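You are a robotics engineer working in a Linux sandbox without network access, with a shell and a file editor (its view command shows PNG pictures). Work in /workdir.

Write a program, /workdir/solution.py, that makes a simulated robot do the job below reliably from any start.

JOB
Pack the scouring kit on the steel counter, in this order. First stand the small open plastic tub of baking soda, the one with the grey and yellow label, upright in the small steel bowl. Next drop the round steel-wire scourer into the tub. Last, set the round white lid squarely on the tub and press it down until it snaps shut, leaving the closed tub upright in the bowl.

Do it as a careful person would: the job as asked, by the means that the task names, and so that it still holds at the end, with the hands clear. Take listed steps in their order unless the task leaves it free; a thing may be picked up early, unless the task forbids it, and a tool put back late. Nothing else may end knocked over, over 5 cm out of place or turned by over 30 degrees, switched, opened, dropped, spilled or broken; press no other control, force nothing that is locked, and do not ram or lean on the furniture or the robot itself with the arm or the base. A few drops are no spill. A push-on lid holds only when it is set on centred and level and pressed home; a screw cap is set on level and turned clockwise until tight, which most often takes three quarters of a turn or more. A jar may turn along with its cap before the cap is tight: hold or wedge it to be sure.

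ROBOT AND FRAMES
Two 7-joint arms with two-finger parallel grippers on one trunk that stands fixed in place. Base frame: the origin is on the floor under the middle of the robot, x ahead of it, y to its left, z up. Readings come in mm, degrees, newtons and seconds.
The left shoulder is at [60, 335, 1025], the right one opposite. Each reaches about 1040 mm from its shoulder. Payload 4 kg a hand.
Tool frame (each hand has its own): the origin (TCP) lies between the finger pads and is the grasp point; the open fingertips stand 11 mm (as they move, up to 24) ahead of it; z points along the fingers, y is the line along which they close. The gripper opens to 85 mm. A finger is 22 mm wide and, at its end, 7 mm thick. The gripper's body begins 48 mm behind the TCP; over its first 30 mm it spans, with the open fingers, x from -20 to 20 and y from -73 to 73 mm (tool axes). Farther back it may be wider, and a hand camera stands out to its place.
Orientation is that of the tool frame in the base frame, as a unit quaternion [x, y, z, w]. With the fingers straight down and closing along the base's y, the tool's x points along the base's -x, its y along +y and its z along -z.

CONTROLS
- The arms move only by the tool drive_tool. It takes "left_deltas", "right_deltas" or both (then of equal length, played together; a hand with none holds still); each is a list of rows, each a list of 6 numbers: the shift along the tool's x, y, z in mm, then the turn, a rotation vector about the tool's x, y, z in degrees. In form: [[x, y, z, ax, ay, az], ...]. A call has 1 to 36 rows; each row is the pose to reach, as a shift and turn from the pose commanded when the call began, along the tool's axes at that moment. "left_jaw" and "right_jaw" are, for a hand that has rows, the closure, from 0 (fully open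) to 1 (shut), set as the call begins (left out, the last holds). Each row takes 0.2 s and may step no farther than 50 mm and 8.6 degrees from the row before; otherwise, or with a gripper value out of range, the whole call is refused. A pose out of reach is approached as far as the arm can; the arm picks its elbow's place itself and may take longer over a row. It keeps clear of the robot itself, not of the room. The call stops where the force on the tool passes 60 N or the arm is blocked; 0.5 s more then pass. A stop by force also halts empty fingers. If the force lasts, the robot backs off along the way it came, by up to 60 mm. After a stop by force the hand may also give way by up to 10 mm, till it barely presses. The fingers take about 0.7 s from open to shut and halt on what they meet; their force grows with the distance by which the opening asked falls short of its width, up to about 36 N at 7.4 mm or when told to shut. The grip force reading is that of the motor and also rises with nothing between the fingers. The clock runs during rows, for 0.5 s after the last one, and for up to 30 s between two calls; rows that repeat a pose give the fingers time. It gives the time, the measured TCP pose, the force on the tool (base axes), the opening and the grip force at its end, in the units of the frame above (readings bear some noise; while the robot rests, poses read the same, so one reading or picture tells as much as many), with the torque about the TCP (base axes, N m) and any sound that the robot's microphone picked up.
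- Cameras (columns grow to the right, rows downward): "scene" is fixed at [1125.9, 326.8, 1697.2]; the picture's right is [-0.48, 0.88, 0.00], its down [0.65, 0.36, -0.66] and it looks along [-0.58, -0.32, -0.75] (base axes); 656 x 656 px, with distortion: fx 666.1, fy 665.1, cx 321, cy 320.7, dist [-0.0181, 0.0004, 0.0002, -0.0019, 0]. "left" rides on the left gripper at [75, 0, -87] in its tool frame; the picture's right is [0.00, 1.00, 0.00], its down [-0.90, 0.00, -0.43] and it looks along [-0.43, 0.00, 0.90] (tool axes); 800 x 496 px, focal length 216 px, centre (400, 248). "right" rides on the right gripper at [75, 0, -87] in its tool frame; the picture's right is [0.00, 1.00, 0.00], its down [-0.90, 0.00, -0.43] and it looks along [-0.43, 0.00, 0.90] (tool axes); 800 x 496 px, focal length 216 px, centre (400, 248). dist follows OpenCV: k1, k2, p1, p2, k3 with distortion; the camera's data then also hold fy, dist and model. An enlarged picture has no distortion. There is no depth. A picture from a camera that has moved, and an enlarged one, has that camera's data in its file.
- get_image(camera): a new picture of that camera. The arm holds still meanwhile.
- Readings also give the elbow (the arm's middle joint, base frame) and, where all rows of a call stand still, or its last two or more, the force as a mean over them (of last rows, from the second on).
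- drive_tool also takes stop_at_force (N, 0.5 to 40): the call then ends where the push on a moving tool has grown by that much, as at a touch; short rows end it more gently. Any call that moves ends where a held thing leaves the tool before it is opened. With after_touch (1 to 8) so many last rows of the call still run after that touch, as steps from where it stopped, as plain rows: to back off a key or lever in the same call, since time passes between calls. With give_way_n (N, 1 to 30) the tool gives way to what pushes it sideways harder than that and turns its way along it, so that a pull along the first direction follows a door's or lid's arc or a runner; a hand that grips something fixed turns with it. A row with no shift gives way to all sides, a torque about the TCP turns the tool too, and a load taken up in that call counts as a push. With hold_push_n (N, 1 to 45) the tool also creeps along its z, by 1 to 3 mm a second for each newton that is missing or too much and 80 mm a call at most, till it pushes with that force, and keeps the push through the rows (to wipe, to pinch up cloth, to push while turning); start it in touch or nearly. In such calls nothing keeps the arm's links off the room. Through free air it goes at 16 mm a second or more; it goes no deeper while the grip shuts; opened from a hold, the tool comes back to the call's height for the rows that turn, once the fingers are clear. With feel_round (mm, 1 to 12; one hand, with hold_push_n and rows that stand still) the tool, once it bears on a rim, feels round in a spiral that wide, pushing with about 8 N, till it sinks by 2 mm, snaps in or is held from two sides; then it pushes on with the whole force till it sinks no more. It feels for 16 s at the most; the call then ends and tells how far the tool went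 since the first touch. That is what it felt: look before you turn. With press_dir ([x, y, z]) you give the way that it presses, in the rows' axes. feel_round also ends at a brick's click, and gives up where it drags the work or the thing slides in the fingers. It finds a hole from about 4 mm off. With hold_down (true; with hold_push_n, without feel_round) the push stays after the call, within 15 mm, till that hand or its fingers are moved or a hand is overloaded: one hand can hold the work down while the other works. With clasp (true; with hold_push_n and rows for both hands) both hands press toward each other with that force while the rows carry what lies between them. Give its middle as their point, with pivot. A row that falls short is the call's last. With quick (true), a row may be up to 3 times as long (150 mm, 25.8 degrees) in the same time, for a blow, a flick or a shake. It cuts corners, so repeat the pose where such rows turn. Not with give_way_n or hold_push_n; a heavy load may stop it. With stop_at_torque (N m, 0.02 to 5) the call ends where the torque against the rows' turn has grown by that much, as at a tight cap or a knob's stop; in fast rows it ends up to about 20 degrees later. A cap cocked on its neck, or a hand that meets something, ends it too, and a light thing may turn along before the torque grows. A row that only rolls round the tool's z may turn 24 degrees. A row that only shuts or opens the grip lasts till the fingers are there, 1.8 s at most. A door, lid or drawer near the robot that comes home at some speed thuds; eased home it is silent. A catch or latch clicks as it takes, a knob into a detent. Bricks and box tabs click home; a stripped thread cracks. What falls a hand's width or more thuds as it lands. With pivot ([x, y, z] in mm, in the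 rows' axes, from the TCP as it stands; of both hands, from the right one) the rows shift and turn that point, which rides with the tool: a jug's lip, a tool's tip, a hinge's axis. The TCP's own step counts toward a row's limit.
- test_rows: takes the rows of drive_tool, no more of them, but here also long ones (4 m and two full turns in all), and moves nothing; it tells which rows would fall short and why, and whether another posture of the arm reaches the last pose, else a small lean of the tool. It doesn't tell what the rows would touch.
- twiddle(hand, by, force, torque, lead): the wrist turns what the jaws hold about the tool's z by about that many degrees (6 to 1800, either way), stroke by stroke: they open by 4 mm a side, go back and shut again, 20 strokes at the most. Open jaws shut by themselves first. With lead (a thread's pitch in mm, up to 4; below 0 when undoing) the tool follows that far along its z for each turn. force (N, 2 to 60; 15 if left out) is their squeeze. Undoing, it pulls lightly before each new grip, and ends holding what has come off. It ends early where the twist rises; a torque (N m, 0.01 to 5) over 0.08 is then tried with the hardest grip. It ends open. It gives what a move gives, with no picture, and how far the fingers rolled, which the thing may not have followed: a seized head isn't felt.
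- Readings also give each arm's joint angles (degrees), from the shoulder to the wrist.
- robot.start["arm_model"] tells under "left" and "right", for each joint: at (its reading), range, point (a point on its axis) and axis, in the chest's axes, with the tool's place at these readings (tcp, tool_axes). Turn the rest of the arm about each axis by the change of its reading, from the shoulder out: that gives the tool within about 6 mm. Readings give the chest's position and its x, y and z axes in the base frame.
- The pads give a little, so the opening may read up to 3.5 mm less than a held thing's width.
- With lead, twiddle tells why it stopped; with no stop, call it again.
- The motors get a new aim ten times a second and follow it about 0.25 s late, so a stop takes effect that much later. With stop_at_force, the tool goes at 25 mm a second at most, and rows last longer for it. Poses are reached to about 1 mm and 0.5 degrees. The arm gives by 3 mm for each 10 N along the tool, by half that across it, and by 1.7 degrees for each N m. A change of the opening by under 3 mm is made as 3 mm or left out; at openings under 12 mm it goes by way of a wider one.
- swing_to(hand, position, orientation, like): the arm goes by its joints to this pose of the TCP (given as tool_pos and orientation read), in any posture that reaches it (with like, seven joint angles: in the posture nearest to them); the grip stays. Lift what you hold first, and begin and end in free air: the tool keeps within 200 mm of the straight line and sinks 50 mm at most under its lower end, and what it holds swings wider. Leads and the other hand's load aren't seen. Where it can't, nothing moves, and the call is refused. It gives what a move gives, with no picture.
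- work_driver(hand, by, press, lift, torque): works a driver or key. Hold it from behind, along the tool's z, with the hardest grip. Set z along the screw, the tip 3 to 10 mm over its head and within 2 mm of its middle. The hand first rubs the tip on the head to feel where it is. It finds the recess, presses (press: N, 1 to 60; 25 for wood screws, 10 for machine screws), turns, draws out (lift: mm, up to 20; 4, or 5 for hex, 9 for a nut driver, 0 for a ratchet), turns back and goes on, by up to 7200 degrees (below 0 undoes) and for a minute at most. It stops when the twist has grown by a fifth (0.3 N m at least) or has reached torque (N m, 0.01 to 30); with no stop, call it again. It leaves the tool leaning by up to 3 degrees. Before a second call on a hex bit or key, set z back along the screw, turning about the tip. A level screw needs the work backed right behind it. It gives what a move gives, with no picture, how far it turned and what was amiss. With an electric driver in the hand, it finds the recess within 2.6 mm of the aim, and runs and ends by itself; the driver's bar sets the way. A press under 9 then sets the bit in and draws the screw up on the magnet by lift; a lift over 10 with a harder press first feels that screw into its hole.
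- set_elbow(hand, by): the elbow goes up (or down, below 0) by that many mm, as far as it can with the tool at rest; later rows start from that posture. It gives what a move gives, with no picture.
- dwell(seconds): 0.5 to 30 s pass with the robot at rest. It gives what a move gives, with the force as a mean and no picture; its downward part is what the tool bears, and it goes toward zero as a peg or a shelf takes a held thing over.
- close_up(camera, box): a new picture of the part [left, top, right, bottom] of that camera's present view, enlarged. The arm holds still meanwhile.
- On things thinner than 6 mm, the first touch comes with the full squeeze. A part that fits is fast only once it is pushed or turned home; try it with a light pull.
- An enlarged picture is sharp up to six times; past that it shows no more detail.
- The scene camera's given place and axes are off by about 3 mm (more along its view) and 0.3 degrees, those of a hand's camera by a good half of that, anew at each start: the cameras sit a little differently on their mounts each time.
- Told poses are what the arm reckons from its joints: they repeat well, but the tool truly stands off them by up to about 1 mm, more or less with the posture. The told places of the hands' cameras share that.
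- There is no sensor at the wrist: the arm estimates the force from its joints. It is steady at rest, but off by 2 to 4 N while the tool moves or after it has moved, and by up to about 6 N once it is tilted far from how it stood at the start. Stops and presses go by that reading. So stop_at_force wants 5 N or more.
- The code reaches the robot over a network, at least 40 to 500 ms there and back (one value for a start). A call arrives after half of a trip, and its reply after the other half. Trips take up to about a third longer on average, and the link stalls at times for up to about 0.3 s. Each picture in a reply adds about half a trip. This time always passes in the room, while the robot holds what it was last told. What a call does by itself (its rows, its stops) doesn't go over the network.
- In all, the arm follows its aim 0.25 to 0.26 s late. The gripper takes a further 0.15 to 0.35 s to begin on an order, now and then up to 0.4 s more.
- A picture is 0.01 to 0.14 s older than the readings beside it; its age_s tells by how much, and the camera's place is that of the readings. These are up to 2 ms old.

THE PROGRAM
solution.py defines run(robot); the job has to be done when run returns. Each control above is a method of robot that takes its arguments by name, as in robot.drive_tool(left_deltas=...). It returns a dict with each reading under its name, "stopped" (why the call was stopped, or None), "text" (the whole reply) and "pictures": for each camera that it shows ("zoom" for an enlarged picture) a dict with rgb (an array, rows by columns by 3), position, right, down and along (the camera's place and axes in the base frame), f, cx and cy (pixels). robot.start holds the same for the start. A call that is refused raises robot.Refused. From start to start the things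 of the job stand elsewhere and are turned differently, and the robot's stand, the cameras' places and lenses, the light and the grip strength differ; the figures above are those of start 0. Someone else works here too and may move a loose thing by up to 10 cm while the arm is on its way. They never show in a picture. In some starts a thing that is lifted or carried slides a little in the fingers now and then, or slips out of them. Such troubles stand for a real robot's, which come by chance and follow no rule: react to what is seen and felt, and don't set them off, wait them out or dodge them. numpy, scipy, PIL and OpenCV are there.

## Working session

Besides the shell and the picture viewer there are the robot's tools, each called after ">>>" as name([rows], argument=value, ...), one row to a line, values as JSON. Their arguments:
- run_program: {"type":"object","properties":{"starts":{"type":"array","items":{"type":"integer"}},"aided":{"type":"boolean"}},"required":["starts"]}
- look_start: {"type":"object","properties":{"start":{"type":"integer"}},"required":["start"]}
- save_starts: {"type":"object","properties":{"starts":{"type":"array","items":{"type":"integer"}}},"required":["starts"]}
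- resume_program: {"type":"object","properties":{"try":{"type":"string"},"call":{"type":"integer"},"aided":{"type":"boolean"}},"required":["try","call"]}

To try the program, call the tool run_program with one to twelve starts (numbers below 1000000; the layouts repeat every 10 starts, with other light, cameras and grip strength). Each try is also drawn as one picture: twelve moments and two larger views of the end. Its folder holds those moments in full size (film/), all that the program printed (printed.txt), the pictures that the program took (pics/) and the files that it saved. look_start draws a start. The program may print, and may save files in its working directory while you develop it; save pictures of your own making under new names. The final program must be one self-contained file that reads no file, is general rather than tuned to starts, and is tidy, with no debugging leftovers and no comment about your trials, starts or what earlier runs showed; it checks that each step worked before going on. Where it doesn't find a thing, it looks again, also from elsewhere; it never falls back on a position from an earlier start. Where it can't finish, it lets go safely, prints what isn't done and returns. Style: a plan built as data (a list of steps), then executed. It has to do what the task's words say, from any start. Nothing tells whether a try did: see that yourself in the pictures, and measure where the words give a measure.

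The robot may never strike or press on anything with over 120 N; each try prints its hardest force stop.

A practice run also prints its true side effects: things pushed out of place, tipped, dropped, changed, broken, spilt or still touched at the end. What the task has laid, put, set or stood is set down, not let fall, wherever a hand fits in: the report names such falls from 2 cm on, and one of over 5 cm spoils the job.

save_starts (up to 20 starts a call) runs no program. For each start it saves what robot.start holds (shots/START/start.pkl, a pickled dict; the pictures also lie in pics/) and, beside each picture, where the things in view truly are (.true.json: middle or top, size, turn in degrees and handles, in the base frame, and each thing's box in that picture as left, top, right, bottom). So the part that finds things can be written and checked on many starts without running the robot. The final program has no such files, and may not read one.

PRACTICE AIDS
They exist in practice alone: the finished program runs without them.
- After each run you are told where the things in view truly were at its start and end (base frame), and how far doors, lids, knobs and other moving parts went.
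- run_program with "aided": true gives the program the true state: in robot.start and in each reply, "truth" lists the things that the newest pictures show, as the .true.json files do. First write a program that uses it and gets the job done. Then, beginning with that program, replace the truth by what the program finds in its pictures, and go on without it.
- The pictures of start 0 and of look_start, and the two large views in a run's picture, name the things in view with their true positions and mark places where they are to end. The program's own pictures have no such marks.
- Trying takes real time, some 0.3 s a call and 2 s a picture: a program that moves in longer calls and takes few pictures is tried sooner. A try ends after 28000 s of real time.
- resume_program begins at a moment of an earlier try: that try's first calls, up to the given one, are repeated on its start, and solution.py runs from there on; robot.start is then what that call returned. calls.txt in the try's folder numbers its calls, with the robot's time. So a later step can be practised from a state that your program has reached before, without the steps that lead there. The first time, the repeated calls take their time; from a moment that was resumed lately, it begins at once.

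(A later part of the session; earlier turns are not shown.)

```bash
cd /workdir && cut -c1-150 runs/047_start42/log.txt
```

```text
   [4] see tub 0.35 [735.   51.8 945.9] lean [-4.8 10.5] err [ 3.  -1.2 23.9] tilt 5 
   [4] see tub 0.94 [730.8  53.3 923.1] lean [-3.4  0. ] err [-1.2  0.3  1.1] tilt 5 
   [4] see tub 1.00 [731.8  53.6 921. ] lean [-2.4 -0.6] err [-0.2  0.6 -1. ] tilt 5 
     load [ 6.6 -0.6 -4.8] w 84.5 gf 37.3
sag 28.843077046195845
   [7] see tub 1.06 [818.1 228.1 950.3] lean [-3.4 -1.6] err [ 1.1  1.1 -0.7] tilt 2 
   [7] see tub 1.06 [817.8 228.  949.2] lean [-0.4 -0.8] err [ 0.8  1.  -1.8] tilt 2 
   [7] see tub 0.95 [820.4 227.4 912.8] lean [-2.6  0.4] err [  3.4   0.4 -38.2] tilt 2 
     load [ 6.2 -0.1 -4.9] w 84.5 gf 37.0
   [9] see tub 1.15 [818.  227.7 867.5] lean [-1.8 -0.1] err [ 1.   0.7 -0.5] tilt 2 
   [9] see tub 1.15 [817.9 227.7 867.5] lean [-1.8 -0.1] err [ 0.9  0.7 -0.5] tilt 2 
   [9] see tub 0.94 [819.  225.9 830.2] lean [-0.3  2.4] err [  2.   -1.1 -37.8] tilt 2 
     load [ 5.   0.2 -4. ] w 84.5 gf 37.3
   see_bowl
   [10] see bowl 0.70 [818.6 227.5 837.9] lean [-0.  0.] err [ 0.6  1.5 -1.1] tilt 0 
   [14] stop [803.8, 172.5, 906.2] F [-2.5, -3.3, -2.2] w 84.5 37.3 the force on the tool changed by as much 
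     let go w 85.3
after ([808.0, 183.0, 853.0], 7) ([808.0, 185.0, 839.0], 0) [808.9 170.5 873.2]
   [24] see tub 1.15 [808.  184.6 852.2] lean [ 2.2 -6.2] err [-0.   1.6 -0.8] tilt 7 
   [26] see bowl 1.00 [807.3 185.3 838.6] lean [0. 0.] err [-0.7  0.3 -0.4] tilt 0 
False ([808.0, 183.0, 853.0], 7) ([808.0, 185.0, 839.0], 0)
```

```bash
cd /workdir/dev && cat build.sh && wc -l *.py && cat a_head.py c_robot.py
```

```text
#!/bin/bash
cd /workdir; cat dev/a_head.py dev/b_vision.py dev/c_robot.py dev/d_plan.py dev/e_job.py > solution.py
for f in "$@"; do cat dev/$f.py >> solution.py; done; python3 -c "import ast;ast.parse(open('solution.py').read())"
   128 a_head.py
   298 b_vision.py
   172 c_robot.py
   184 d_plan.py
   560 e_job.py
     6 ed.py
     1 k.py
     1 k0.py
     1 k2.py
    18 mont.py
    16 p1.py
    22 p10.py
    27 p11.py
    15 p12.py
    20 p2.py
    24 p3.py
    47 p4.py
    34 p5.py
    17 p6.py
    23 p7.py
    30 p8.py
    19 p9.py
    52 plib.py
    22 q1.py
    12 q10.py
    27 q2.py
    25 q3.py
    10 q4.py
    19 q5.py
     7 q6.py
    12 q7.py
    17 q8.py
     9 q9.py
    12 qlib.py
    17 t1.py
    15 t10.py
    17 t11.py
    23 t12.py
    34 t13.py
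    12 t14.py
    10 t15.py
    15 t16.py
    18 t17.py
    14 t18.py
     8 t19.py
    19 t2.py
    16 t3.py
    13 t4.py
    14 t5.py
    33 t6.py
    13 t7.py
    22 t8.py
    23 t9.py
    11 vlib.py
    78 z_debug.py
  2312 total
"""Pack the scouring kit: tub into the bowl, scourer into the tub, lid snapped on.

Lengths are in mm, angles in degrees, all places in the robot's base frame.
"""
from dataclasses import dataclass, field, replace
from itertools import product

import cv2
import numpy as np
from scipy.ndimage import gaussian_filter1d
from scipy.optimize import least_squares
from scipy.spatial.transform import Rotation

UP = np.array([0.0, 0.0, 1.0])
FLAT = np.array([1.0, 1.0, 0.0])
HANDS = ("left", "right")


# --------------------------------------------------------------------------- the things

@dataclass(frozen=True)
class Ring:
    """A circle that shows on a thing, `drop` below its top."""
    radius: float
    drop: float
    order: int    # 1: a step, 2: a thin line
    sign: int     # +1: more inside or on the line than around it, -1: less
    shade: str = "bright"
    width: float = 0.35


@dataclass(frozen=True)
class Shape:
    radius: float
    height: float
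    enough: float          # the support that a fit needs to be believed
    outline: Ring = None   # what shows from afar
    rings: tuple = ()      # what shows in an enlarged picture
    inner: tuple = ()      # what may show deep inside
    blur: float = 0.12     # how ill-defined the rings are


TUB_RIM = Ring(42.3, 0.2, 2, +1)
POWDER = Ring(39.25, 28.5, 1, +1, "tan")
LID_LABEL = Ring(32.0, 2.0, 1, +1)
LID_SKIRT = Ring(44.9, 0.0, 2, +1, width=1.4)
SHAPES = {
    "tub": Shape(43.0, 85.5, 0.45, TUB_RIM, (TUB_RIM,), (POWDER,)),
    "bowl": Shape(71.5, 69.0, 0.40, Ring(69.0, 1.0, 2, +1), (Ring(67.0, 1.5, 1, -1),), blur=0.3),
    "lid": Shape(47.0, 9.6, 0.60, LID_LABEL, (LID_LABEL, Ring(29.7, 2.0, 2, -1))),
    "scourer": Shape(37.0, 35.0, 0.55),
    "fallen tub": Shape(43.0, 85.5, 0.53, None, (Ring(43.0, 0.0, 1, 0), Ring(41.5, 12.0, 1, +1),
                                                 Ring(38.0, 80.0, 1, -1), Ring(37.3, 85.5, 1, 0))),
    "upturned lid": Shape(47.0, 9.6, 0.60, LID_SKIRT, (LID_SKIRT,), blur=0.4),
}


@dataclass
class Thing:
    """Where a thing is: the middle of its top and the direction of its axis."""
    kind: str
    top: np.ndarray
    axis: np.ndarray = field(default_factory=UP.copy)
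    support: float = 0.0

    @property
    def foot(self):
        return self.top - SHAPES[self.kind].height * self.axis

    @property
    def middle(self):
        return (self.top + self.foot) / 2

    @property
    def lean(self):
        return angle(self.axis, UP)


# --------------------------------------------------------------------------- geometry

def unit(vector):
    return vector / np.linalg.norm(vector, axis=-1, keepdims=True)


def angle(a, b):
    return float(np.degrees(np.arccos(np.clip(unit(a) @ unit(b), -1, 1))))


def apart(a, b):
    """Level distance between two points."""
    return float(np.linalg.norm((a - b)[:2]))


def heading(azimuth):
    return np.array([np.cos(np.radians(azimuth)), np.sin(np.radians(azimuth)), 0.0])


def bearing(vector):
    return float(np.degrees(np.arctan2(vector[1], vector[0])))


def fallen_tub(middle, azimuth):
    axis = unit(heading(azimuth) + 0.07 * UP)
    return Thing("fallen tub", middle + SHAPES["tub"].height / 2 * axis, axis)


def resting(kind, place):
    """A thing as it rests on a place."""
    return fallen_tub(place + 40.3 * UP, 0.0) if kind == "fallen tub" else Thing(kind, place + SHAPES[kind].height * UP)


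def attitude(azimuth, tilt):
    """Tool axes: fingers leaning `tilt` from straight down towards `azimuth`, camera on top."""
    sin, cos = np.sin(np.radians(tilt)), np.cos(np.radians(tilt))
    x, z = cos * heading(azimuth) + sin * UP, sin * heading(azimuth) - cos * UP
    return np.column_stack([x, np.cross(z, x), z])


def turn_onto(a, b):
    """The smallest rotation that takes direction a to direction b."""
    return Rotation.align_vectors([b], [a])[0].as_matrix()


def spokes(axis, count):
    """Unit vectors spread evenly round an axis."""
    phi = np.linspace(0, 2 * np.pi, count, endpoint=False)
    return np.column_stack([np.cos(phi), np.sin(phi), 0 * phi]) @ turn_onto(UP, axis).T



# --------------------------------------------------------------------------- the robot

UPPER_ARM, FOREARM, WRIST_TO_TCP = 420.8, 314.3, 309.5
OPEN = 85.0     # the jaws' widest opening
SHUT_TIP = np.array([-11.0, 0.0, 24.5])     # the lower corner of the shut fingers, in the tool frame
TOUCH = 6.0     # the force (N) that tells of a touch that is sought
GUARD = 8.0     # the force that ends a move close to things


class Failure(Exception):
    """The job can't be finished."""


class Setback(Failure):
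    """Something went wrong that a new try may mend; the named things have to be found anew."""

    def __init__(self, words, *names):
        super().__init__(words)
        self.names = names


class Lost(Setback):
    """A thing was moved, or slipped: nothing speaks against the route."""


class Link:
    """The robot's controls, with its latest readings and the sounds heard so far."""

    def __init__(self, robot):
        self.robot, self.readings, self.sounds = robot, dict(robot.start), []

    def call(self, control, **arguments):
        try:
            reply = getattr(self.robot, control)(**arguments)
        except self.robot.Refused as refusal:
            raise Setback(f"{control} was refused: {refusal}") from refusal
        self.readings.update(reply)
        if reply.get("heard"):
            self.sounds.append(str(reply["heard"]))
        return reply

    def heard(self, word):
        return any(word in sound for sound in self.sounds)


class Arm:
    def __init__(self, link, hand):
        self.link, self.hand = link, hand
        self.outward = 1 if hand == "left" else -1
        self.shoulder = np.add(link.readings["chest position"], [60.0, 335.0 * self.outward, 0.0])

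    @property
    def position(self):
        return np.array(self.link.readings[f"{self.hand}_tool_pos"], float)

    @property
    def axes(self):
        return Rotation.from_quat(self.link.readings[f"{self.hand}_orientation"]).as_matrix()

    @property
    def width(self):
        return self.link.readings[f"{self.hand}_grip_width"]

    @property
    def grips_firmly(self):
        return self.link.readings[f"{self.hand}_grip_force"] > 8

    def inward(self, point, reach):
        """The level shift that brings a point to within some reach of the shoulder."""
        return np.clip(apart(point, self.shoulder) - reach, 0, 100) * unit(FLAT * (self.shoulder - point))

    def posture(self, position, axes):
        """Rough joint angles, elbow up, for a pose; None where it is out of easy reach."""
        wrist = position - WRIST_TO_TCP * axes[:, 2] - self.shoulder
        span = np.linalg.norm(wrist)
        if not (300 < span < 724 and wrist[0] > 100):
            return None
        pan = np.degrees(np.arctan2(wrist[1], wrist[0]))
        lift = np.radians(angle(wrist, UP)) - np.arccos((UPPER_ARM**2 + span**2 - FOREARM**2) / (2 * UPPER_ARM * span))
        upper = UPPER_ARM * (np.sin(lift) * heading(pan) + np.cos(lift) * UP)
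        if angle(wrist - upper, axes[:, 2]) > 108:
            return None
        bend = angle(upper, wrist - upper)
        nod = angle(axes[:, 2], UP) - np.degrees(lift) - bend
        return [float(a) for a in (-self.outward * pan, np.degrees(lift), 0, bend, 0, nod, 0)]

    def drive(self, rows, jaw=None, **options):
        if jaw is not None:
            options[f"{self.hand}_jaw"] = float(1 - jaw / OPEN)
        return self.link.call("drive_tool", **{f"{self.hand}_deltas": np.asarray(rows, float).tolist()}, **options)

    def row(self, position, axes=None):
        """The shift and turn from the present pose to another."""
        turn = Rotation.from_matrix(np.eye(3) if axes is None else self.axes.T @ axes)
        return np.append((position - self.position) @ self.axes, turn.as_rotvec(degrees=True))

    def can_follow(self, poses):
        rows = [self.row(*pose).tolist() for pose in poses]
        return "fall short" not in self.link.call("test_rows", **{f"{self.hand}_deltas": rows})["text"]

    def move(self, position, axes=None, step=24.0, touch=None):
        """Go straight to a pose at about `step` mm a row. Tells whether something stopped the hand."""
        row = self.row(position, axes)
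        count = min(int(max(np.linalg.norm(row[:3]) / step, np.linalg.norm(row[3:]) / 4)) + 1, 36)
        done = np.arange(1, count + 1) / count
        if touch:
            return bool(self.drive(np.outer(done, row), stop_at_force=touch)["stopped"])
        return bool(self.drive(np.outer(done * done * (3 - 2 * done), row))["stopped"])

    def go(self, position, axes=None, step=24.0, touch=None):
        """Move through free air, and make sure of arriving."""
        for _ in range(2):
            if self.move(position, axes, step, touch):
                raise Setback(f"the {self.hand} hand was stopped on its way")
            if np.linalg.norm(position - self.position) < 2.5:
                return
        raise Setback(f"the {self.hand} hand fell short of its aim")

    def set_jaws(self, opening):
        self.drive(np.zeros((1, 6)), jaw=opening)
        self.drive(np.zeros((2, 6)))

    def swing(self, position, axes):
        self.link.call("swing_to", hand=self.hand, position=position.tolist(), like=self.posture(position, axes),
                       orientation=Rotation.from_matrix(axes).as_quat().tolist())


class Camera:
    """A camera that is fixed in the room or rides on an arm."""

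    def __init__(self, link, name, arm=None):
        self.link, self.name, self.arm = link, name, arm
        self.whole = self.carrier_then = None       # the last whole picture, and whence it was taken
        self.mount, self.mount_score = None, 0.5

    def carrier(self):
        return (self.arm.position, self.arm.axes) if self.arm else (np.zeros(3), np.eye(3))

    def view(self, picture):
        view = View(picture)
        if self.mount is not None:
            view.eye = self.arm.position + self.arm.axes @ self.mount
        return view

    def picture(self):
        self.whole = self.view(self.link.call("get_image", camera=self.name)["pictures"][self.name])
        self.carrier_then = self.carrier()
        return self.whole

    def enlarge(self, points, border=0):
        """An enlarged picture that takes in the points."""
        (origin, axes), (origin_then, axes_then) = self.carrier(), self.carrier_then
        pixels = self.whole.pixels(origin_then + (points - origin) @ axes @ axes_then.T)
        size = self.whole.size
        half = size * np.clip(((np.ptp(pixels, axis=0) + 2 * border) / size).max(), 1 / 6, 1) / 2
        middle = np.clip((pixels.min(axis=0) + pixels.max(axis=0)) / 2, half, size - half)
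        box = [int(edge) for edge in (*(middle - half), *(middle + half))]
        return self.view(self.link.call("close_up", camera=self.name, box=box)["pictures"]["zoom"])

    def close_up(self, thing):
        if thing.kind == "fallen tub":
            return self.enlarge(thing.middle + 95 * spokes(UP, 16))
        return self.enlarge(thing.top + (SHAPES[thing.kind].radius + 25) * spokes(thing.axis, 16))

    def calibrate(self):
        """Learn the camera's true place on the hand, whose jaws are open and empty."""
        position, axes = self.carrier()
        mount, score = find_mount(self.enlarge(position + pad_edges()[0] @ axes.T, border=25), position, axes)
        if score > self.mount_score:
            self.mount, self.mount_score = mount, score
```

```bash
cd /workdir/dev && cat e_job.py
```

```text
# --------------------------------------------------------------------------- the job

# Place, azimuth and tilt of the left hand; the right one mirrors them.
LOOKOUTS = (((400, 280, 1160), 0, 38), ((560, 430, 1150), -10, 35), ((520, 170, 1220), 10, 35))
REST = ((330, 440, 1200), 0, 25)
BOWL_PLAY = 8.0     # between the bowl's wall and the foot of a tub that hangs just over its seat
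NAMES = ("tub", "bowl", "lid", "scourer")
OVERTURNED = {"tub": "fallen tub", "lid": "upturned lid"}     # how a thing may lie that has slipped out of the hand


class Job:
    """What is known of the counter, and the moves that the steps are made of."""

    def __init__(self, robot):
        self.link = Link(robot)
        self.arms = [Arm(self.link, hand) for hand in HANDS]
        self.cameras = {arm.hand: Camera(self.link, arm.hand, arm) for arm in self.arms}
        self.cameras["scene"] = Camera(self.link, "scene")
        self.untouched = None  # the scene before the job
        self.ground = None     # height of the counter
        self.things = {}       # by name, the things whose places are known, but for the load
        self.route = None      # of the hand at work
        self.stance = None     # the route's stance that it is in
        self.load = None       # the thing in that hand, in the tool frame
        self.source = None     # where it was taken from
        self.parting = None    # where the hand parted with it
        self.bowl_home = None  # the bowl as it stood before anything fell
        self.misses = 0        # setbacks that call for another route

    @property
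    def arm(self):
        return self.stance.arm

    @property
    def camera(self):
        return self.cameras[self.arm.hand]

    @property
    def planner(self):
        return Planner(self.arms, self.things, self.ground, 11.25 * (self.misses % 2))

    def aloft(self, point, extra=0.0):
        return at_height(point, self.ground + CRUISE + extra)

    def off_bowl(self, point, distance):
        """The level shift that takes a point to at least some distance from the bowl's middle."""
        outward = FLAT * (point - self.things["bowl"].top)
        return np.clip(distance - np.linalg.norm(outward), 0, 60) * unit(outward)

    # ---- seeing

    def inspect(self, guess, camera=None, sags=(0,), **slack):
        """A thing's pose from an enlarged picture, or None if it isn't where guessed, or lower by one of the sags."""
        view = (camera or self.camera).close_up(guess)
        fits = [fit(guess.kind)(view, replace(guess, top=guess.top - sag * UP), **slack) for sag in sags]
        found = max(fits, key=lambda found: found.support - angle(found.axis, guess.axis) / 50)
        believed = found.support >= SHAPES[guess.kind].enough and -25 < guess.top[2] - found.top[2] < 25 + max(sags)
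        return found if believed else None

    def mistaken(self, found, eye):
        """The white rims of the tub and the lid can pass for each other, nearer or farther along the sight line."""
        rims = [self.things[name].top for name in ("tub", "lid") if name in self.things]
        return found.kind not in ("bowl", "scourer") and any(angle(found.top - eye, rim - eye) < 1.5 for rim in rims)

    def search(self, kind, views, before=None):
        """Look for a kind of thing all over the counter; None if it doesn't show."""
        for guess in candidates(views, kind, self.ground, before):
            near, far = sorted((self.cameras[hand] for hand in HANDS), key=lambda c: apart(c.whole.eye, guess.top))
            for camera in (near, self.cameras["scene"], far):
                found = self.inspect(guess, camera)
                if found and not self.mistaken(found, camera.whole.eye):
                    return found
        return None

    def pictures(self):
        return [camera.picture() for camera in self.cameras.values()]

    def overview(self, lookout):
        self.park(lookout)
        return self.pictures()

    def survey(self):
        """Find the counter's height and all the things, from one lookout after another."""
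        for lookout in LOOKOUTS:
            views = self.overview(lookout)
            for hand in HANDS:
                self.cameras[hand].calibrate()
            if not self.things:
                self.untouched, self.ground = views[-1], counter_height(views)
            for name in NAMES:
                found = self.things.get(name) or self.search(name, views)
                if found:
                    self.things[name] = found
                feet = [thing.foot[2] for thing in self.things.values() if thing.kind != "scourer"]
                self.ground = float(np.median(feet or self.ground))
            if len(self.things) == len(NAMES):
                return
        raise Setback("not found: " + ", ".join(name for name in NAMES if name not in self.things))

    def find(self, name):
        """A thing's pose. If it isn't known, it is looked for from one lookout after another."""
        for lookout in LOOKOUTS:
            if name not in self.things:
                views = self.overview(lookout)
                found = self.search(name, views)
                if not found and name in OVERTURNED:
                    found = self.search(OVERTURNED[name], views, self.untouched)
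                if found:
                    self.things[name] = found
        if name not in self.things:
            raise Failure(f"the {name} is nowhere to be seen")
        return self.things[name]

    def look_for(self, guess, looks, **slack):
        """A thing's pose as seen from close by, from one place after another; None if it doesn't show."""
        places = [self.aloft(self.stance.point(guess.top, *look)) for look in looks]
        for place in filter(self.stance.reaches, places):
            self.arm.go(place, self.stance.axes)
            seen = self.inspect(guess, **slack)
            if seen:
                return seen
        return None

    def look_at(self, name, looks):
        """Measure a thing anew that should be about where it was."""
        seen = self.look_for(self.things[name], looks, lean=0.05 if name == "bowl" else 5.0)
        if not seen:
            raise Lost(f"the {name} is not where it was", name)
        self.things[name] = seen
        return seen

    def see_bowl(self):
        """Make sure that the bowl, with all in it, is still under the hand that hides most of it."""
        bowl = self.things["bowl"]
        for camera in sorted(self.cameras.values(), key=lambda camera: camera is not self.camera):
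            seen = fit_rings(camera.close_up(bowl), bowl, reach=8.0)
            if seen.support > 0.28 and apart(seen.top, bowl.top) < (8 if camera is self.camera else 14):
                return
        raise Lost("the bowl is not where it was", "bowl", "tub")

    def carried(self):
        """The load's pose in the room."""
        axes = self.arm.axes
        return replace(self.load, top=self.arm.position + axes @ self.load.top, axis=axes @ self.load.axis)

    def hold(self, thing):
        axes = self.arm.axes
        self.load = replace(thing, top=(thing.top - self.arm.position) @ axes, axis=thing.axis @ axes)

    def sag(self):
        """How far the load has slid down in the fingers."""
        return self.arm.position[2] - self.carried().top[2] - GRIPS[self.load.kind].up

    def part(self):
        self.load, self.parting = None, self.arm.position

    def see_load(self):
        """Make sure that the load is still in the hand, and see how it sits there."""
        guess = self.carried()
        seen = self.inspect(guess, sags=GRIPS[guess.kind].sags, lean=8.0)
        held = seen and apart(seen.top, guess.top) < 25 if guess.kind == "scourer" else self.arm.grips_firmly
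        if not held:
            self.part()
            self.bowl_home = self.bowl_home or self.things.get("bowl")
            raise Lost(f"the {guess.kind} slipped out of the fingers")
        self.hold(seen or guess)

    # ---- moving

    def rise(self, extra=0.0):
        aim = self.aloft(self.arm.position, extra)
        if self.arm.position[2] < aim[2] - 2:
            self.arm.move(aim, step=14.0)

    def park(self, pose):
        """Take both empty hands to a pose and its mirror image, the one at work first."""
        place, azimuth, tilt = pose
        if self.stance:
            self.rise(50)
        for arm in sorted(self.arms, key=lambda arm: arm.position[2]):
            position = np.array(place, float) * [1, arm.outward, 1]
            if np.linalg.norm(arm.position - position) > 10:
                arm.swing(position, attitude(azimuth * arm.outward, tilt))
        self.stance = None

    def choose(self, routes):
        """Settle on the best route that the arm can follow, from where it is or else from rest."""
        def open_to(route):
            return route.taking.arm.can_follow(route.poses)

        routes = sorted(routes, key=lambda route: route.cost)
        if not routes:
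            raise Setback("no hand reaches there")
        best = routes[0]
        if not (self.stance and self.arm is best.taking.arm and open_to(best)):
            self.park(REST)
            best = next(filter(open_to, routes[:25]), best)
        self.route, self.stance = best, best.giving

    def bring(self, top, axis=UP, **manner):
        """Take the load's top to a place, with its axis as given."""
        axes = turn_onto(self.stance.axes @ self.load.axis, axis) @ self.stance.axes
        self.arm.go(top - axes @ self.load.top, axes, **manner)

    def feel_down(self, depth):
        """Go down slowly till the hand or its load bears on something. Tells whether it does."""
        return self.arm.move(self.arm.position - depth * UP, step=1.2, touch=TOUCH)

    def back_out(self, distance=STAND_OFF):
        """Take the open fingers clear of the thing between them."""
        self.arm.move(self.stance.point(self.arm.position, -distance), step=4.0, touch=GUARD)
        self.rise()

    # ---- picking up

    def close_in(self, name, place, step=6.0):
        """Take the open hand to a place by a thing, and see that the thing is still there."""
        thing, origin = self.things[name], self.arm.position
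        stopped = self.arm.move(place, self.stance.axes, step, GUARD)
        seen = not stopped and self.inspect(thing, lean=5.0)
        if not seen or apart(seen.top, thing.top) > 10:
            self.arm.move(origin, step=step)
            raise Lost(f"the {name} is not where it was", name)
        self.things[name] = seen

    def beside(self, name, ahead, up):
        return self.stance.point(self.things[name].top, ahead, up=up)

    def come_down(self, name, ahead):
        """Bring the open fingertips down to just over the height of a thing."""
        place = self.beside(name, ahead, self.stance.pad_reach(UP) + 8)
        self.arm.go(self.aloft(place), self.stance.axes)
        self.close_in(name, place)

    def close_jaws(self, grip):
        """Tells whether the jaws closed on a thing as they should; if not, they open again."""
        self.arm.set_jaws(grip.closing)
        gripped = self.arm.width >= grip.width
        if not gripped:
            self.arm.set_jaws(OPEN)
        return gripped

    def grasp_tub(self, grip):
        self.come_down("tub", grip.ahead - STAND_OFF)
        self.close_in("tub", self.beside("tub", grip.ahead - STAND_OFF, grip.up))
        self.close_in("tub", self.beside("tub", grip.ahead, grip.up), step=2.0)
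        self.arm.move(self.beside("tub", grip.ahead, grip.up), step=1.0)
        return self.close_jaws(grip)

    def grasp_fallen_tub(self, grip):
        for back in (70, 40):
            self.stance = self.stance.across(self.things["tub"])
            self.close_in("tub", self.stance.astride(self.things["tub"], back))
        self.arm.move(self.stance.astride(self.things["tub"]), step=2.0, touch=GUARD)
        return self.close_jaws(grip)

    def grasp_scourer(self, grip):
        self.come_down("scourer", grip.ahead)
        self.close_in("scourer", self.beside("scourer", grip.ahead, grip.up))
        return self.close_jaws(grip)

    def grasp_lid(self, grip):
        """Skim the open fingertips over the counter till they push the lid a little, and pinch it."""
        self.come_down("lid", grip.ahead - STAND_OFF)
        self.close_in("lid", self.beside("lid", grip.ahead - STAND_OFF, grip.up), step=3.0)
        for push in (5, 13):
            self.arm.go(self.beside("lid", grip.ahead + push, grip.up), self.stance.axes, step=2.0)
            if self.close_jaws(grip):
                return True
        return False

    def grasp_upturned_lid(self, grip):
        """Pinch the skirt, with one fingertip just clear of the lid's floor."""
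        self.come_down("lid", grip.ahead)
        skirt = self.stance.point(self.things["lid"].top, across=-np.sign(self.route.giving.roll) * LID_SKIRT.radius)
        self.arm.go(skirt + 6 * UP - self.stance.axes @ SHUT_TIP, self.stance.axes, step=6.0, touch=GUARD)
        self.arm.set_jaws(22)
        self.feel_down(16)
        self.arm.move(self.arm.position + 1.5 * UP)
        return self.close_jaws(grip)

    def take(self, name, grasp):
        """Grip a thing, and slide it out from under the bowl's rim and to where the arm can lift it."""
        self.stance = self.route.taking
        kind = self.look_at(name, LOOKS).kind
        grip = GRIPS[kind]
        gripped = grasp(self, grip)
        thing = self.things.pop(name)
        if not gripped:
            self.back_out()
            raise Setback(f"the {name} was not gripped")
        if kind in ("tub", "lid") and abs(thing.foot[2] - self.ground) < 5:
            self.ground = float(thing.foot[2])
        if kind == name:
            thing = replace(thing, top=self.stance.point(self.arm.position, -grip.ahead, up=-grip.up))
        shift = self.off_bowl(thing.middle, 122) + self.arm.inward(thing.middle, grip.reach)
        if shift.any():
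            self.arm.move(self.arm.position + shift + UP, step=3.0, touch=2 * GUARD)
        self.source = replace(thing, top=thing.top + shift)

    def pick_up(self, name, goal, grasp):
        """Measure the goal while the hand is still empty, then take the thing and lift it."""
        self.choose(self.planner.carrying(name, goal))
        self.arm.set_jaws(OPEN)
        self.look_at(goal, LOOKS)
        self.take(name, grasp)
        self.hold(self.source)
        self.arm.go(self.aloft(self.arm.position), step=14.0)
        self.see_load()
        self.rise(self.sag())
        self.stance = self.route.giving

    def set_upright(self, name, righting):
        """Take an overturned thing, turn it, stand it on its edge, and ease it down as the hand backs away."""
        self.choose(righting.routes(self.planner))
        self.arm.set_jaws(OPEN)
        self.take(name, righting.grasp)
        if not self.arm.move(self.aloft(self.arm.position), step=14.0):
            self.stance = self.route.giving
            spot = self.stance.point(self.source.middle, righting.drag)
            self.arm.move(self.aloft(spot + self.off_bowl(spot, 150)), self.stance.axes)
        if self.arm.grips_firmly:
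            self.arm.move(at_height(self.arm.position, self.ground + righting.height), step=2.0, touch=TOUCH)
        self.arm.set_jaws(righting.opening)
        self.back_out(EASE_OFF)

    # ---- delivering

    def lower(self, top, axis=UP):
        """Carry the load level to above a place, and lower it to a little over it."""
        self.bring(at_height(top, self.carried().top[2]), axis)
        self.see_load()
        self.bring(top + 14 * axis, axis, step=6.0, touch=GUARD)
        self.see_load()

    def put_back(self):
        """Set the load down where it was taken from."""
        if self.load:
            self.stance = self.route.taking
            place = self.source.top - self.stance.axes @ self.load.top
            self.arm.move(at_height(place, self.arm.position[2]), self.stance.axes)
            self.arm.move(place - 2 * UP, step=3.0, touch=GUARD)
            self.let_go()

    def let_go(self):
        """Open the jaws and back out; from a tub, below its neck."""
        sag = self.sag() if self.load.kind == "tub" else 0.0
        self.arm.set_jaws(OPEN)
        self.part()
        if sag > 3:
            self.arm.move(self.arm.position - sag * UP, step=2.0, touch=2 * GUARD)
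        self.back_out()

    def seat(self):
        """The tub as it would stand in the middle of the bowl."""
        return Thing("tub", self.things["bowl"].top + GRIPS["tub"].goal_rise * UP)

    def stand_tub(self):
        self.lower(self.seat().top)
        self.see_bowl()
        self.bring(self.seat().top + 8 * UP, step=3.0, touch=GUARD)
        self.restore_bowl()
        if not self.feel_down(18):
            raise Setback("nothing bears the tub")
        self.let_go()

    def restore_bowl(self):
        """If a fall has knocked the bowl aside, slide it back with the tub that hangs in it."""
        bowl = self.things["bowl"]
        if self.bowl_home and apart(self.bowl_home.top, bowl.top) > 25:
            way = FLAT * (self.bowl_home.top - bowl.top)
            self.arm.move(self.arm.position + way + BOWL_PLAY * unit(way), step=3.0, touch=2 * GUARD)
            self.arm.move(self.arm.position - BOWL_PLAY * unit(way), step=3.0)
            self.things["bowl"] = replace(bowl, top=at_height(self.carried().top, bowl.top[2]))

    def drop_scourer(self):
        """Let the scourer go where the opening fingers just clear the rim."""
        grip = GRIPS["scourer"]
        offset = (self.stance.axes @ self.load.top) @ heading(self.stance.azimuth)
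        release = self.beside("tub", -offset, grip.goal_rise + grip.up)
        self.arm.go(self.aloft(release), self.stance.axes)
        self.arm.go(release, step=4.0, touch=GUARD)
        self.see_bowl()
        self.arm.set_jaws(OPEN)
        self.part()
        self.rise()

    def lay_lid(self):
        tub = self.things["tub"]
        place = tub.top + GRIPS["lid"].goal_rise * tub.axis
        self.lower(place, tub.axis)
        self.see_bowl()
        self.bring(place, tub.axis, step=2.0, touch=GUARD)
        self.let_go()

    # ---- checking and finishing

    def finger_to(self, point, touch=GUARD):
        """Come down on a point with the tip of the shut fingers. Tells whether they were stopped."""
        tcp = point - self.stance.axes @ SHUT_TIP
        self.arm.set_jaws(0)
        self.arm.go(self.aloft(tcp), self.stance.axes)
        return self.arm.move(tcp, step=5.0, touch=touch)

    def upright_in_bowl(self, thing, lean):
        return apart(thing.top, self.look_at("bowl", SIDE_LOOKS).top) < 16 and thing.lean < lean

    def tub_stands(self):
        tub = self.look_for(self.seat(), SIDE_LOOKS, reach=20.0, lean=8.0)
        if tub:
            self.things["tub"] = tub
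        return bool(tub) and self.upright_in_bowl(tub, 4.0)

    def covers_powder(self):
        tub = self.look_at("tub", SIDE_LOOKS)
        return bare_powder(self.camera.close_up(tub), tub) < 0.82

    def tuck_scourer(self):
        """If the scourer is in the tub, make sure that it lies below the rim."""
        if not self.covers_powder():
            return False
        if self.finger_to(self.things["tub"].top - 11 * UP, touch=15.0):
            raise Setback("the scourer sticks out")
        self.rise()
        return self.covers_powder()

    def square_lid(self, lid, tub):
        """Draw the lid under a light fingertip towards its high side, till its skirt drops over the rim."""
        offset = FLAT * (lid.top - tub.top)
        way = -unit(offset if np.linalg.norm(offset) > 4 else FLAT * (lid.axis - tub.axis))
        self.finger_to(lid.top + 3 * UP)
        self.feel_down(9)
        self.arm.move(self.arm.position - UP)
        self.arm.move(self.arm.position + (np.linalg.norm(offset) + 4) * way, step=1.0)

    def press_lid(self, lid, force):
        self.finger_to(self.stance.point(lid.top, -1, up=1.5))
        self.arm.drive(np.zeros((6, 6)), hold_push_n=force, press_dir=(-UP @ self.arm.axes).tolist())

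    def shut_lid(self):
        """If the lid lies on the tub, square it up and press it till it snaps."""
        tub, forces, draws = self.things["tub"], [36, 45, 45], 0
        lid = Thing("lid", tub.top + 6 * tub.axis, tub.axis)
        self.choose(self.planner.pressing(lid.top))
        while lid := self.look_for(lid, SIDE_LOOKS, reach=30.0, lean=8.0):
            if self.link.heard("snap"):
                if not self.upright_in_bowl(lid, 8.0):
                    raise Failure("the shut tub is not upright in the bowl")
                return True
            if not forces:
                raise Failure("the lid does not snap shut")
            if angle(lid.axis, tub.axis) > 1.7 and draws < 4:
                self.square_lid(lid, tub)
                draws += 1
            else:
                self.press_lid(lid, forces.pop(0))
                draws = 0
            self.rise()
        if self.link.heard("snap"):
            raise Failure("the shut tub is not where it was")
        return False

    def has_landed(self, goal, check):
        """Whether the load left the hand at its goal and is as it should be there."""
        landed = self.parting is not None and apart(self.parting, self.things[goal].top) < 130
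        if landed:
            self.stance = self.route.giving
            self.arm.set_jaws(OPEN)
            landed = check(self)
        self.parting = None
        return landed

    def recover(self, setback):
        """Get clear after a setback, and forget what no longer holds."""
        if self.stance:
            self.rise()
        try:
            if self.load:
                self.see_load()
        except Lost as slip:
            setback = slip
        for name in setback.names:
            self.things.pop(name, None)
        self.misses += not isinstance(setback, Lost)
        return setback

    def finish(self):
        self.put_back()
        self.park(REST)


# --------------------------------------------------------------------------- the plan

@dataclass(frozen=True)
class Step:
    words: str
    thing: str
    goal: str
    grasp: callable      # closes the jaws on the thing, and tells whether they hold it
    deliver: callable    # takes it to its goal
    check: callable      # looks, finishes off, and tells whether the step is done


@dataclass(frozen=True)
class Righting:
    """How a thing is set right that has slipped out of the hand and overturned."""
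    routes: callable
    grasp: callable
    height: float        # of the TCP over the counter when the thing is let go, at the least
    opening: float       # of the jaws then
    drag: float          # how far the thing follows the hand as that backs away


PLAN = [
    Step("stand the tub in the bowl", "tub", "bowl", Job.grasp_tub, Job.stand_tub, Job.tub_stands),
    Step("drop the scourer into the tub", "scourer", "tub", Job.grasp_scourer, Job.drop_scourer, Job.tuck_scourer),
    Step("snap the lid onto the tub", "lid", "tub", Job.grasp_lid, Job.lay_lid, Job.shut_lid),
]
RIGHTINGS = {
    "fallen tub": Righting(Planner.raising_tub, Job.grasp_fallen_tub, height=33, opening=OPEN, drag=0),
    "upturned lid": Righting(Planner.turning_lid, Job.grasp_upturned_lid, height=79, opening=22, drag=45),
}
TRIES = 12


def carry_out(job, step):
    for _ in range(TRIES):
        try:
            job.put_back()
            job.find("bowl")
            job.find(step.goal)
            if job.has_landed(step.goal, step.check):
                return
            kind = job.find(step.thing).kind
            if kind in RIGHTINGS:
                print(f"Setting the {kind} right.")
                job.set_upright(step.thing, RIGHTINGS[kind])
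            else:
                job.pick_up(step.thing, step.goal, step.grasp)
                step.deliver(job)
        except Setback as setback:
            print(f"Trying again to {step.words}: {job.recover(setback)}.")
    raise Failure("too many tries")


def run(robot):
    job, undone = Job(robot), list(PLAN)
    try:
        job.survey()
        while undone:
            carry_out(job, undone[0])
            print(f"Done: {undone.pop(0).words}.")
    except Failure as failure:
        print(f"Not done ({failure}): " + "; ".join(step.words for step in undone))
    try:
        job.finish()
    except Setback as setback:
        print(f"The hands are not clear: {setback}.")
```

```bash
cd /workdir/dev && cat d_plan.py
```

```text
# --------------------------------------------------------------------------- grips and routes

@dataclass(frozen=True)
class Grip:
    """How a thing is held."""
    tilts: tuple             # of the fingers from straight down, the best first
    ahead: float             # of the TCP, from the middle of the thing's top
    up: float
    closing: float = 0.0     # the opening asked for
    width: float = 0.0       # the least opening read in a good grip
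    goal_rise: float = 0.0   # of the thing's top over the goal's when it is let go
    sags: tuple = (0,)       # how far it may have slid down in the fingers
    reach: float = 1040.0    # how far out from the shoulder it can be lifted


GRIPS = {
    # The tub's neck is wider than the jaws, so they slide on from the side, below it.
    "tub": Grip((50, 54, 58), -7.5, -24, closing=74, width=81, goal_rise=22.5, sags=(0, 14, 28), reach=905),
    "scourer": Grip((42, 50, 58, 30, 65), -4, -4, closing=52, width=45, goal_rise=31),
    # The lid is wider still: the fingertips pinch it short of its widest point.
    "lid": Grip((60,), -25, 7.5, closing=77, width=83, goal_rise=10.5),
    "upturned lid": Grip((62,), -16, 15),
    "fallen tub": Grip((0, 10, 20, 28, 35, 42), 0, -48, closing=68, width=75, reach=790),
}
FINGERTIP = Grip((25, 32, 40, 48, 56), -5, 26)      # the wrist gives least when the fingers press along their length
SIDE_LOOKS = ((-115, 0), (-70, 70), (-70, -70))     # (ahead, across) from which a thing shows past shut fingers
LOOKS = ((-75, 0), *SIDE_LOOKS)
CRUISE = 165.0      # height of the TCP over the counter on the way between things
STAND_OFF = 25.0    # how far behind their grip the fingers pass the tub's neck or the lid
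EASE_OFF = 70.0     # how far the hand backs away from a thing that leans on it


@dataclass(frozen=True)
class Stance:
    """The way a hand comes at a thing."""
    arm: Arm
    azimuth: float
    tilt: float
    roll: float = 0.0

    @property
    def axes(self):
        return attitude(self.azimuth, self.tilt) @ Rotation.from_euler("z", self.roll, degrees=True).as_matrix()

    def pad_reach(self, direction):
        """How far the open fingertips reach past the TCP in a direction."""
        return 11 * abs(direction @ self.axes)[::2].sum()

    def point(self, origin, ahead=0.0, across=0.0, up=0.0):
        return origin + ahead * heading(self.azimuth) + across * heading(self.azimuth - 90) + up * UP

    def reaches(self, *positions):
        return all(self.arm.posture(position, self.axes) for position in positions)

    def across(self, tub):
        """This stance rolled so that the jaws close across a fallen tub, the camera on the side of its mouth."""
        return replace(self, roll=bearing(tub.axis @ attitude(self.azimuth, self.tilt)))

    def slant(self, tub):
        return angle(-self.axes[:, 2], tub.axis)

    def astride(self, tub, back=0.0):
        """The TCP's place with a fallen tub as deep in the jaws as the palm allows, or so far back from there."""
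        depth = (3 - abs(self.slant(tub) - 96) / 2.7) * np.cross(tub.axis, self.axes[:, 1])
        return tub.top + GRIPS[tub.kind].up * tub.axis + depth - back * self.axes[:, 2]


@dataclass(frozen=True)
class Route:
    """How one hand takes a thing, and how it lets it go."""
    cost: float
    taking: Stance
    giving: Stance
    poses: list       # that the hand passes through


def at_height(point, z):
    return np.append(point[:2], z)


def hand_hull():
    """Points (tool frame) on the outside of the open hand, its wrist and its camera."""
    even = [(11, 49.5, 12), (11, 51.5, -15), (14, 62.5, -32), (20, 73, -48), (20, 73, -78), (20, 30, -48)]
    even += [(x, y, z) for z in (-100, -150, -200, -250) for x, y in ((0, 46), (33, 33), (46, 0))]
    points = even + [(-x, y, z) for x, y, z in even]
    points += [(-40, 20, -70), (-54, 22, -85), (-54, 22, -122), (95, 22, -83), (95, 22, -110)]
    return np.array(points + [(x, -y, z) for x, y, z in points], float)


HULL = hand_hull()


def clearance(position, axes, things):
    """The least gap between the hand and the things, if it comes down from above."""
    hull = position + HULL @ axes.T
    return min((np.maximum(np.linalg.norm((hull - thing.top)[:, :2], axis=1) - SHAPES[thing.kind].radius,
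                           hull[:, 2] - thing.top[2]).min() for thing in things), default=np.inf)


def awkwardness(stance, places, others):
    """What speaks against a stance: the hand close to other things, the arm stretched or folded."""
    axes = stance.axes
    gap = min(clearance(place, axes, others) for place in places)
    stretch = np.linalg.norm(places[0] - WRIST_TO_TCP * axes[:, 2] - stance.arm.shoulder)
    return (max(25 - gap, 0) / 8) ** 2 + (max(stretch - 670, 430 - stretch, 0) / 50) ** 2


class Planner:
    """Works out the routes that seem in reach. `twist` turns them a little, for a new try."""

    def __init__(self, arms, things, ground, twist):
        self.arms, self.things, self.ground = arms, things, ground
        self.azimuths = np.arange(-101.25, 102, 22.5) + twist

    def aloft(self, point):
        return at_height(point, self.ground + CRUISE)

    def all_but(self, *names):
        return [thing for name, thing in self.things.items() if name not in names]

    def visits(self, arm, tilt, grip, top, others):
        """Routes down to a thing whose top is at `top`, and up again."""
        natural = bearing(top - arm.shoulder)
        for azimuth in self.azimuths[abs(self.azimuths - natural) < 75]:
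            stance = Stance(arm, azimuth, tilt)
            tcp = stance.point(top, grip.ahead, up=grip.up)
            behind = stance.point(tcp, -STAND_OFF)
            look, *side_looks = (self.aloft(stance.point(top, *look)) for look in LOOKS)
            places = [look, self.aloft(behind), behind, stance.point(tcp, 8), self.aloft(tcp)]
            blind = [not stance.reaches(place) for place in side_looks]
            if stance.reaches(*places) and not all(blind):
                cost = ((azimuth - natural) / 35) ** 2 + abs(natural) / 90 + 0.3 * sum(blind)
                cost += awkwardness(stance, (tcp, behind), others)
                yield Route(cost, stance, stance, [(place, stance.axes) for place in places])

    def carrying(self, name, goal):
        grip = GRIPS[name]
        start, end = self.things[name].top, self.things[goal].top + grip.goal_rise * UP
        for arm, (rank, tilt) in product(self.arms, enumerate(grip.tilts)):
            for first, last in product(self.visits(arm, tilt, grip, start, self.all_but(name)),
                                       self.visits(arm, tilt, grip, end, self.all_but(name, "bowl", "tub"))):
                cost = first.cost + last.cost + 0.5 * rank + ((first.taking.azimuth - last.giving.azimuth) / 70) ** 2
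                yield Route(cost, first.taking, last.giving, last.poses[:1] + first.poses + last.poses[::-1])

    def pressing(self, top):
        for arm, (rank, tilt) in product(self.arms, enumerate(FINGERTIP.tilts)):
            for route in self.visits(arm, tilt, FINGERTIP, top, []):
                yield replace(route, cost=route.cost + 1.5 * rank)

    def turning_lid(self):
        """Held by one side of its skirt and rolled under the hand, the lid comes to lean with its label up."""
        lid, others = self.things["lid"], self.all_but("lid")
        grip = GRIPS[lid.kind]
        for arm, side in product(self.arms, (1, -1)):
            for route in self.visits(arm, grip.tilts[0], grip, lid.top, others):
                pinch = route.taking.point(lid.top, grip.ahead, -side * LID_SKIRT.radius, grip.up)
                giving = replace(route.taking, tilt=76, roll=128 * side)
                yield Route(route.cost + awkwardness(route.taking, [pinch], others), route.taking, giving,
                            route.poses + self.easing(giving, lid))

    def raising_tub(self):
        """The hand that lets a tub go is never quite level, so the tub may still lean a little."""
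        tub, others = self.things["tub"], self.all_but("tub")
        grip = GRIPS[tub.kind]
        for arm, azimuth, tilt in product(self.arms, range(-180, 180, 20), grip.tilts):
            taking = Stance(arm, azimuth, tilt).across(tub)
            axes, tcp = taking.axes, taking.astride(tub)
            slant, lowest = taking.slant(tub), tcp[2] + (HULL @ axes[2]).min()
            places = [self.aloft(taking.point(tub.top, *LOOKS[0])), taking.astride(tub, 70), tcp,
                      self.aloft(tcp + arm.inward(tcp, grip.reach))]
            if not (62 < slant < 128 and lowest > self.ground + 5 and taking.reaches(*places)):
                continue
            effort = awkwardness(taking, [tcp], others) + ((slant - 85) / 12) ** 2 + (axes[2, 1] / 0.4) ** 2
            for route in self.visits(arm, min(slant, 74), GRIPS["tub"], tub.middle + 45 * UP, others):
                turn = np.degrees(Rotation.from_matrix(axes.T @ route.giving.axes).magnitude())
                poses = [(place, axes) for place in places] + self.easing(route.giving, tub)
                yield Route(effort + route.cost + (turn / 130) ** 4, taking, route.giving, poses)

    def easing(self, stance, thing):
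        """The poses in which a thing is stood on its edge and left."""
        low = at_height(thing.middle, self.ground + 60)
        return [(place, stance.axes) for place in (self.aloft(low), low, stance.point(low, -EASE_OFF))]
```

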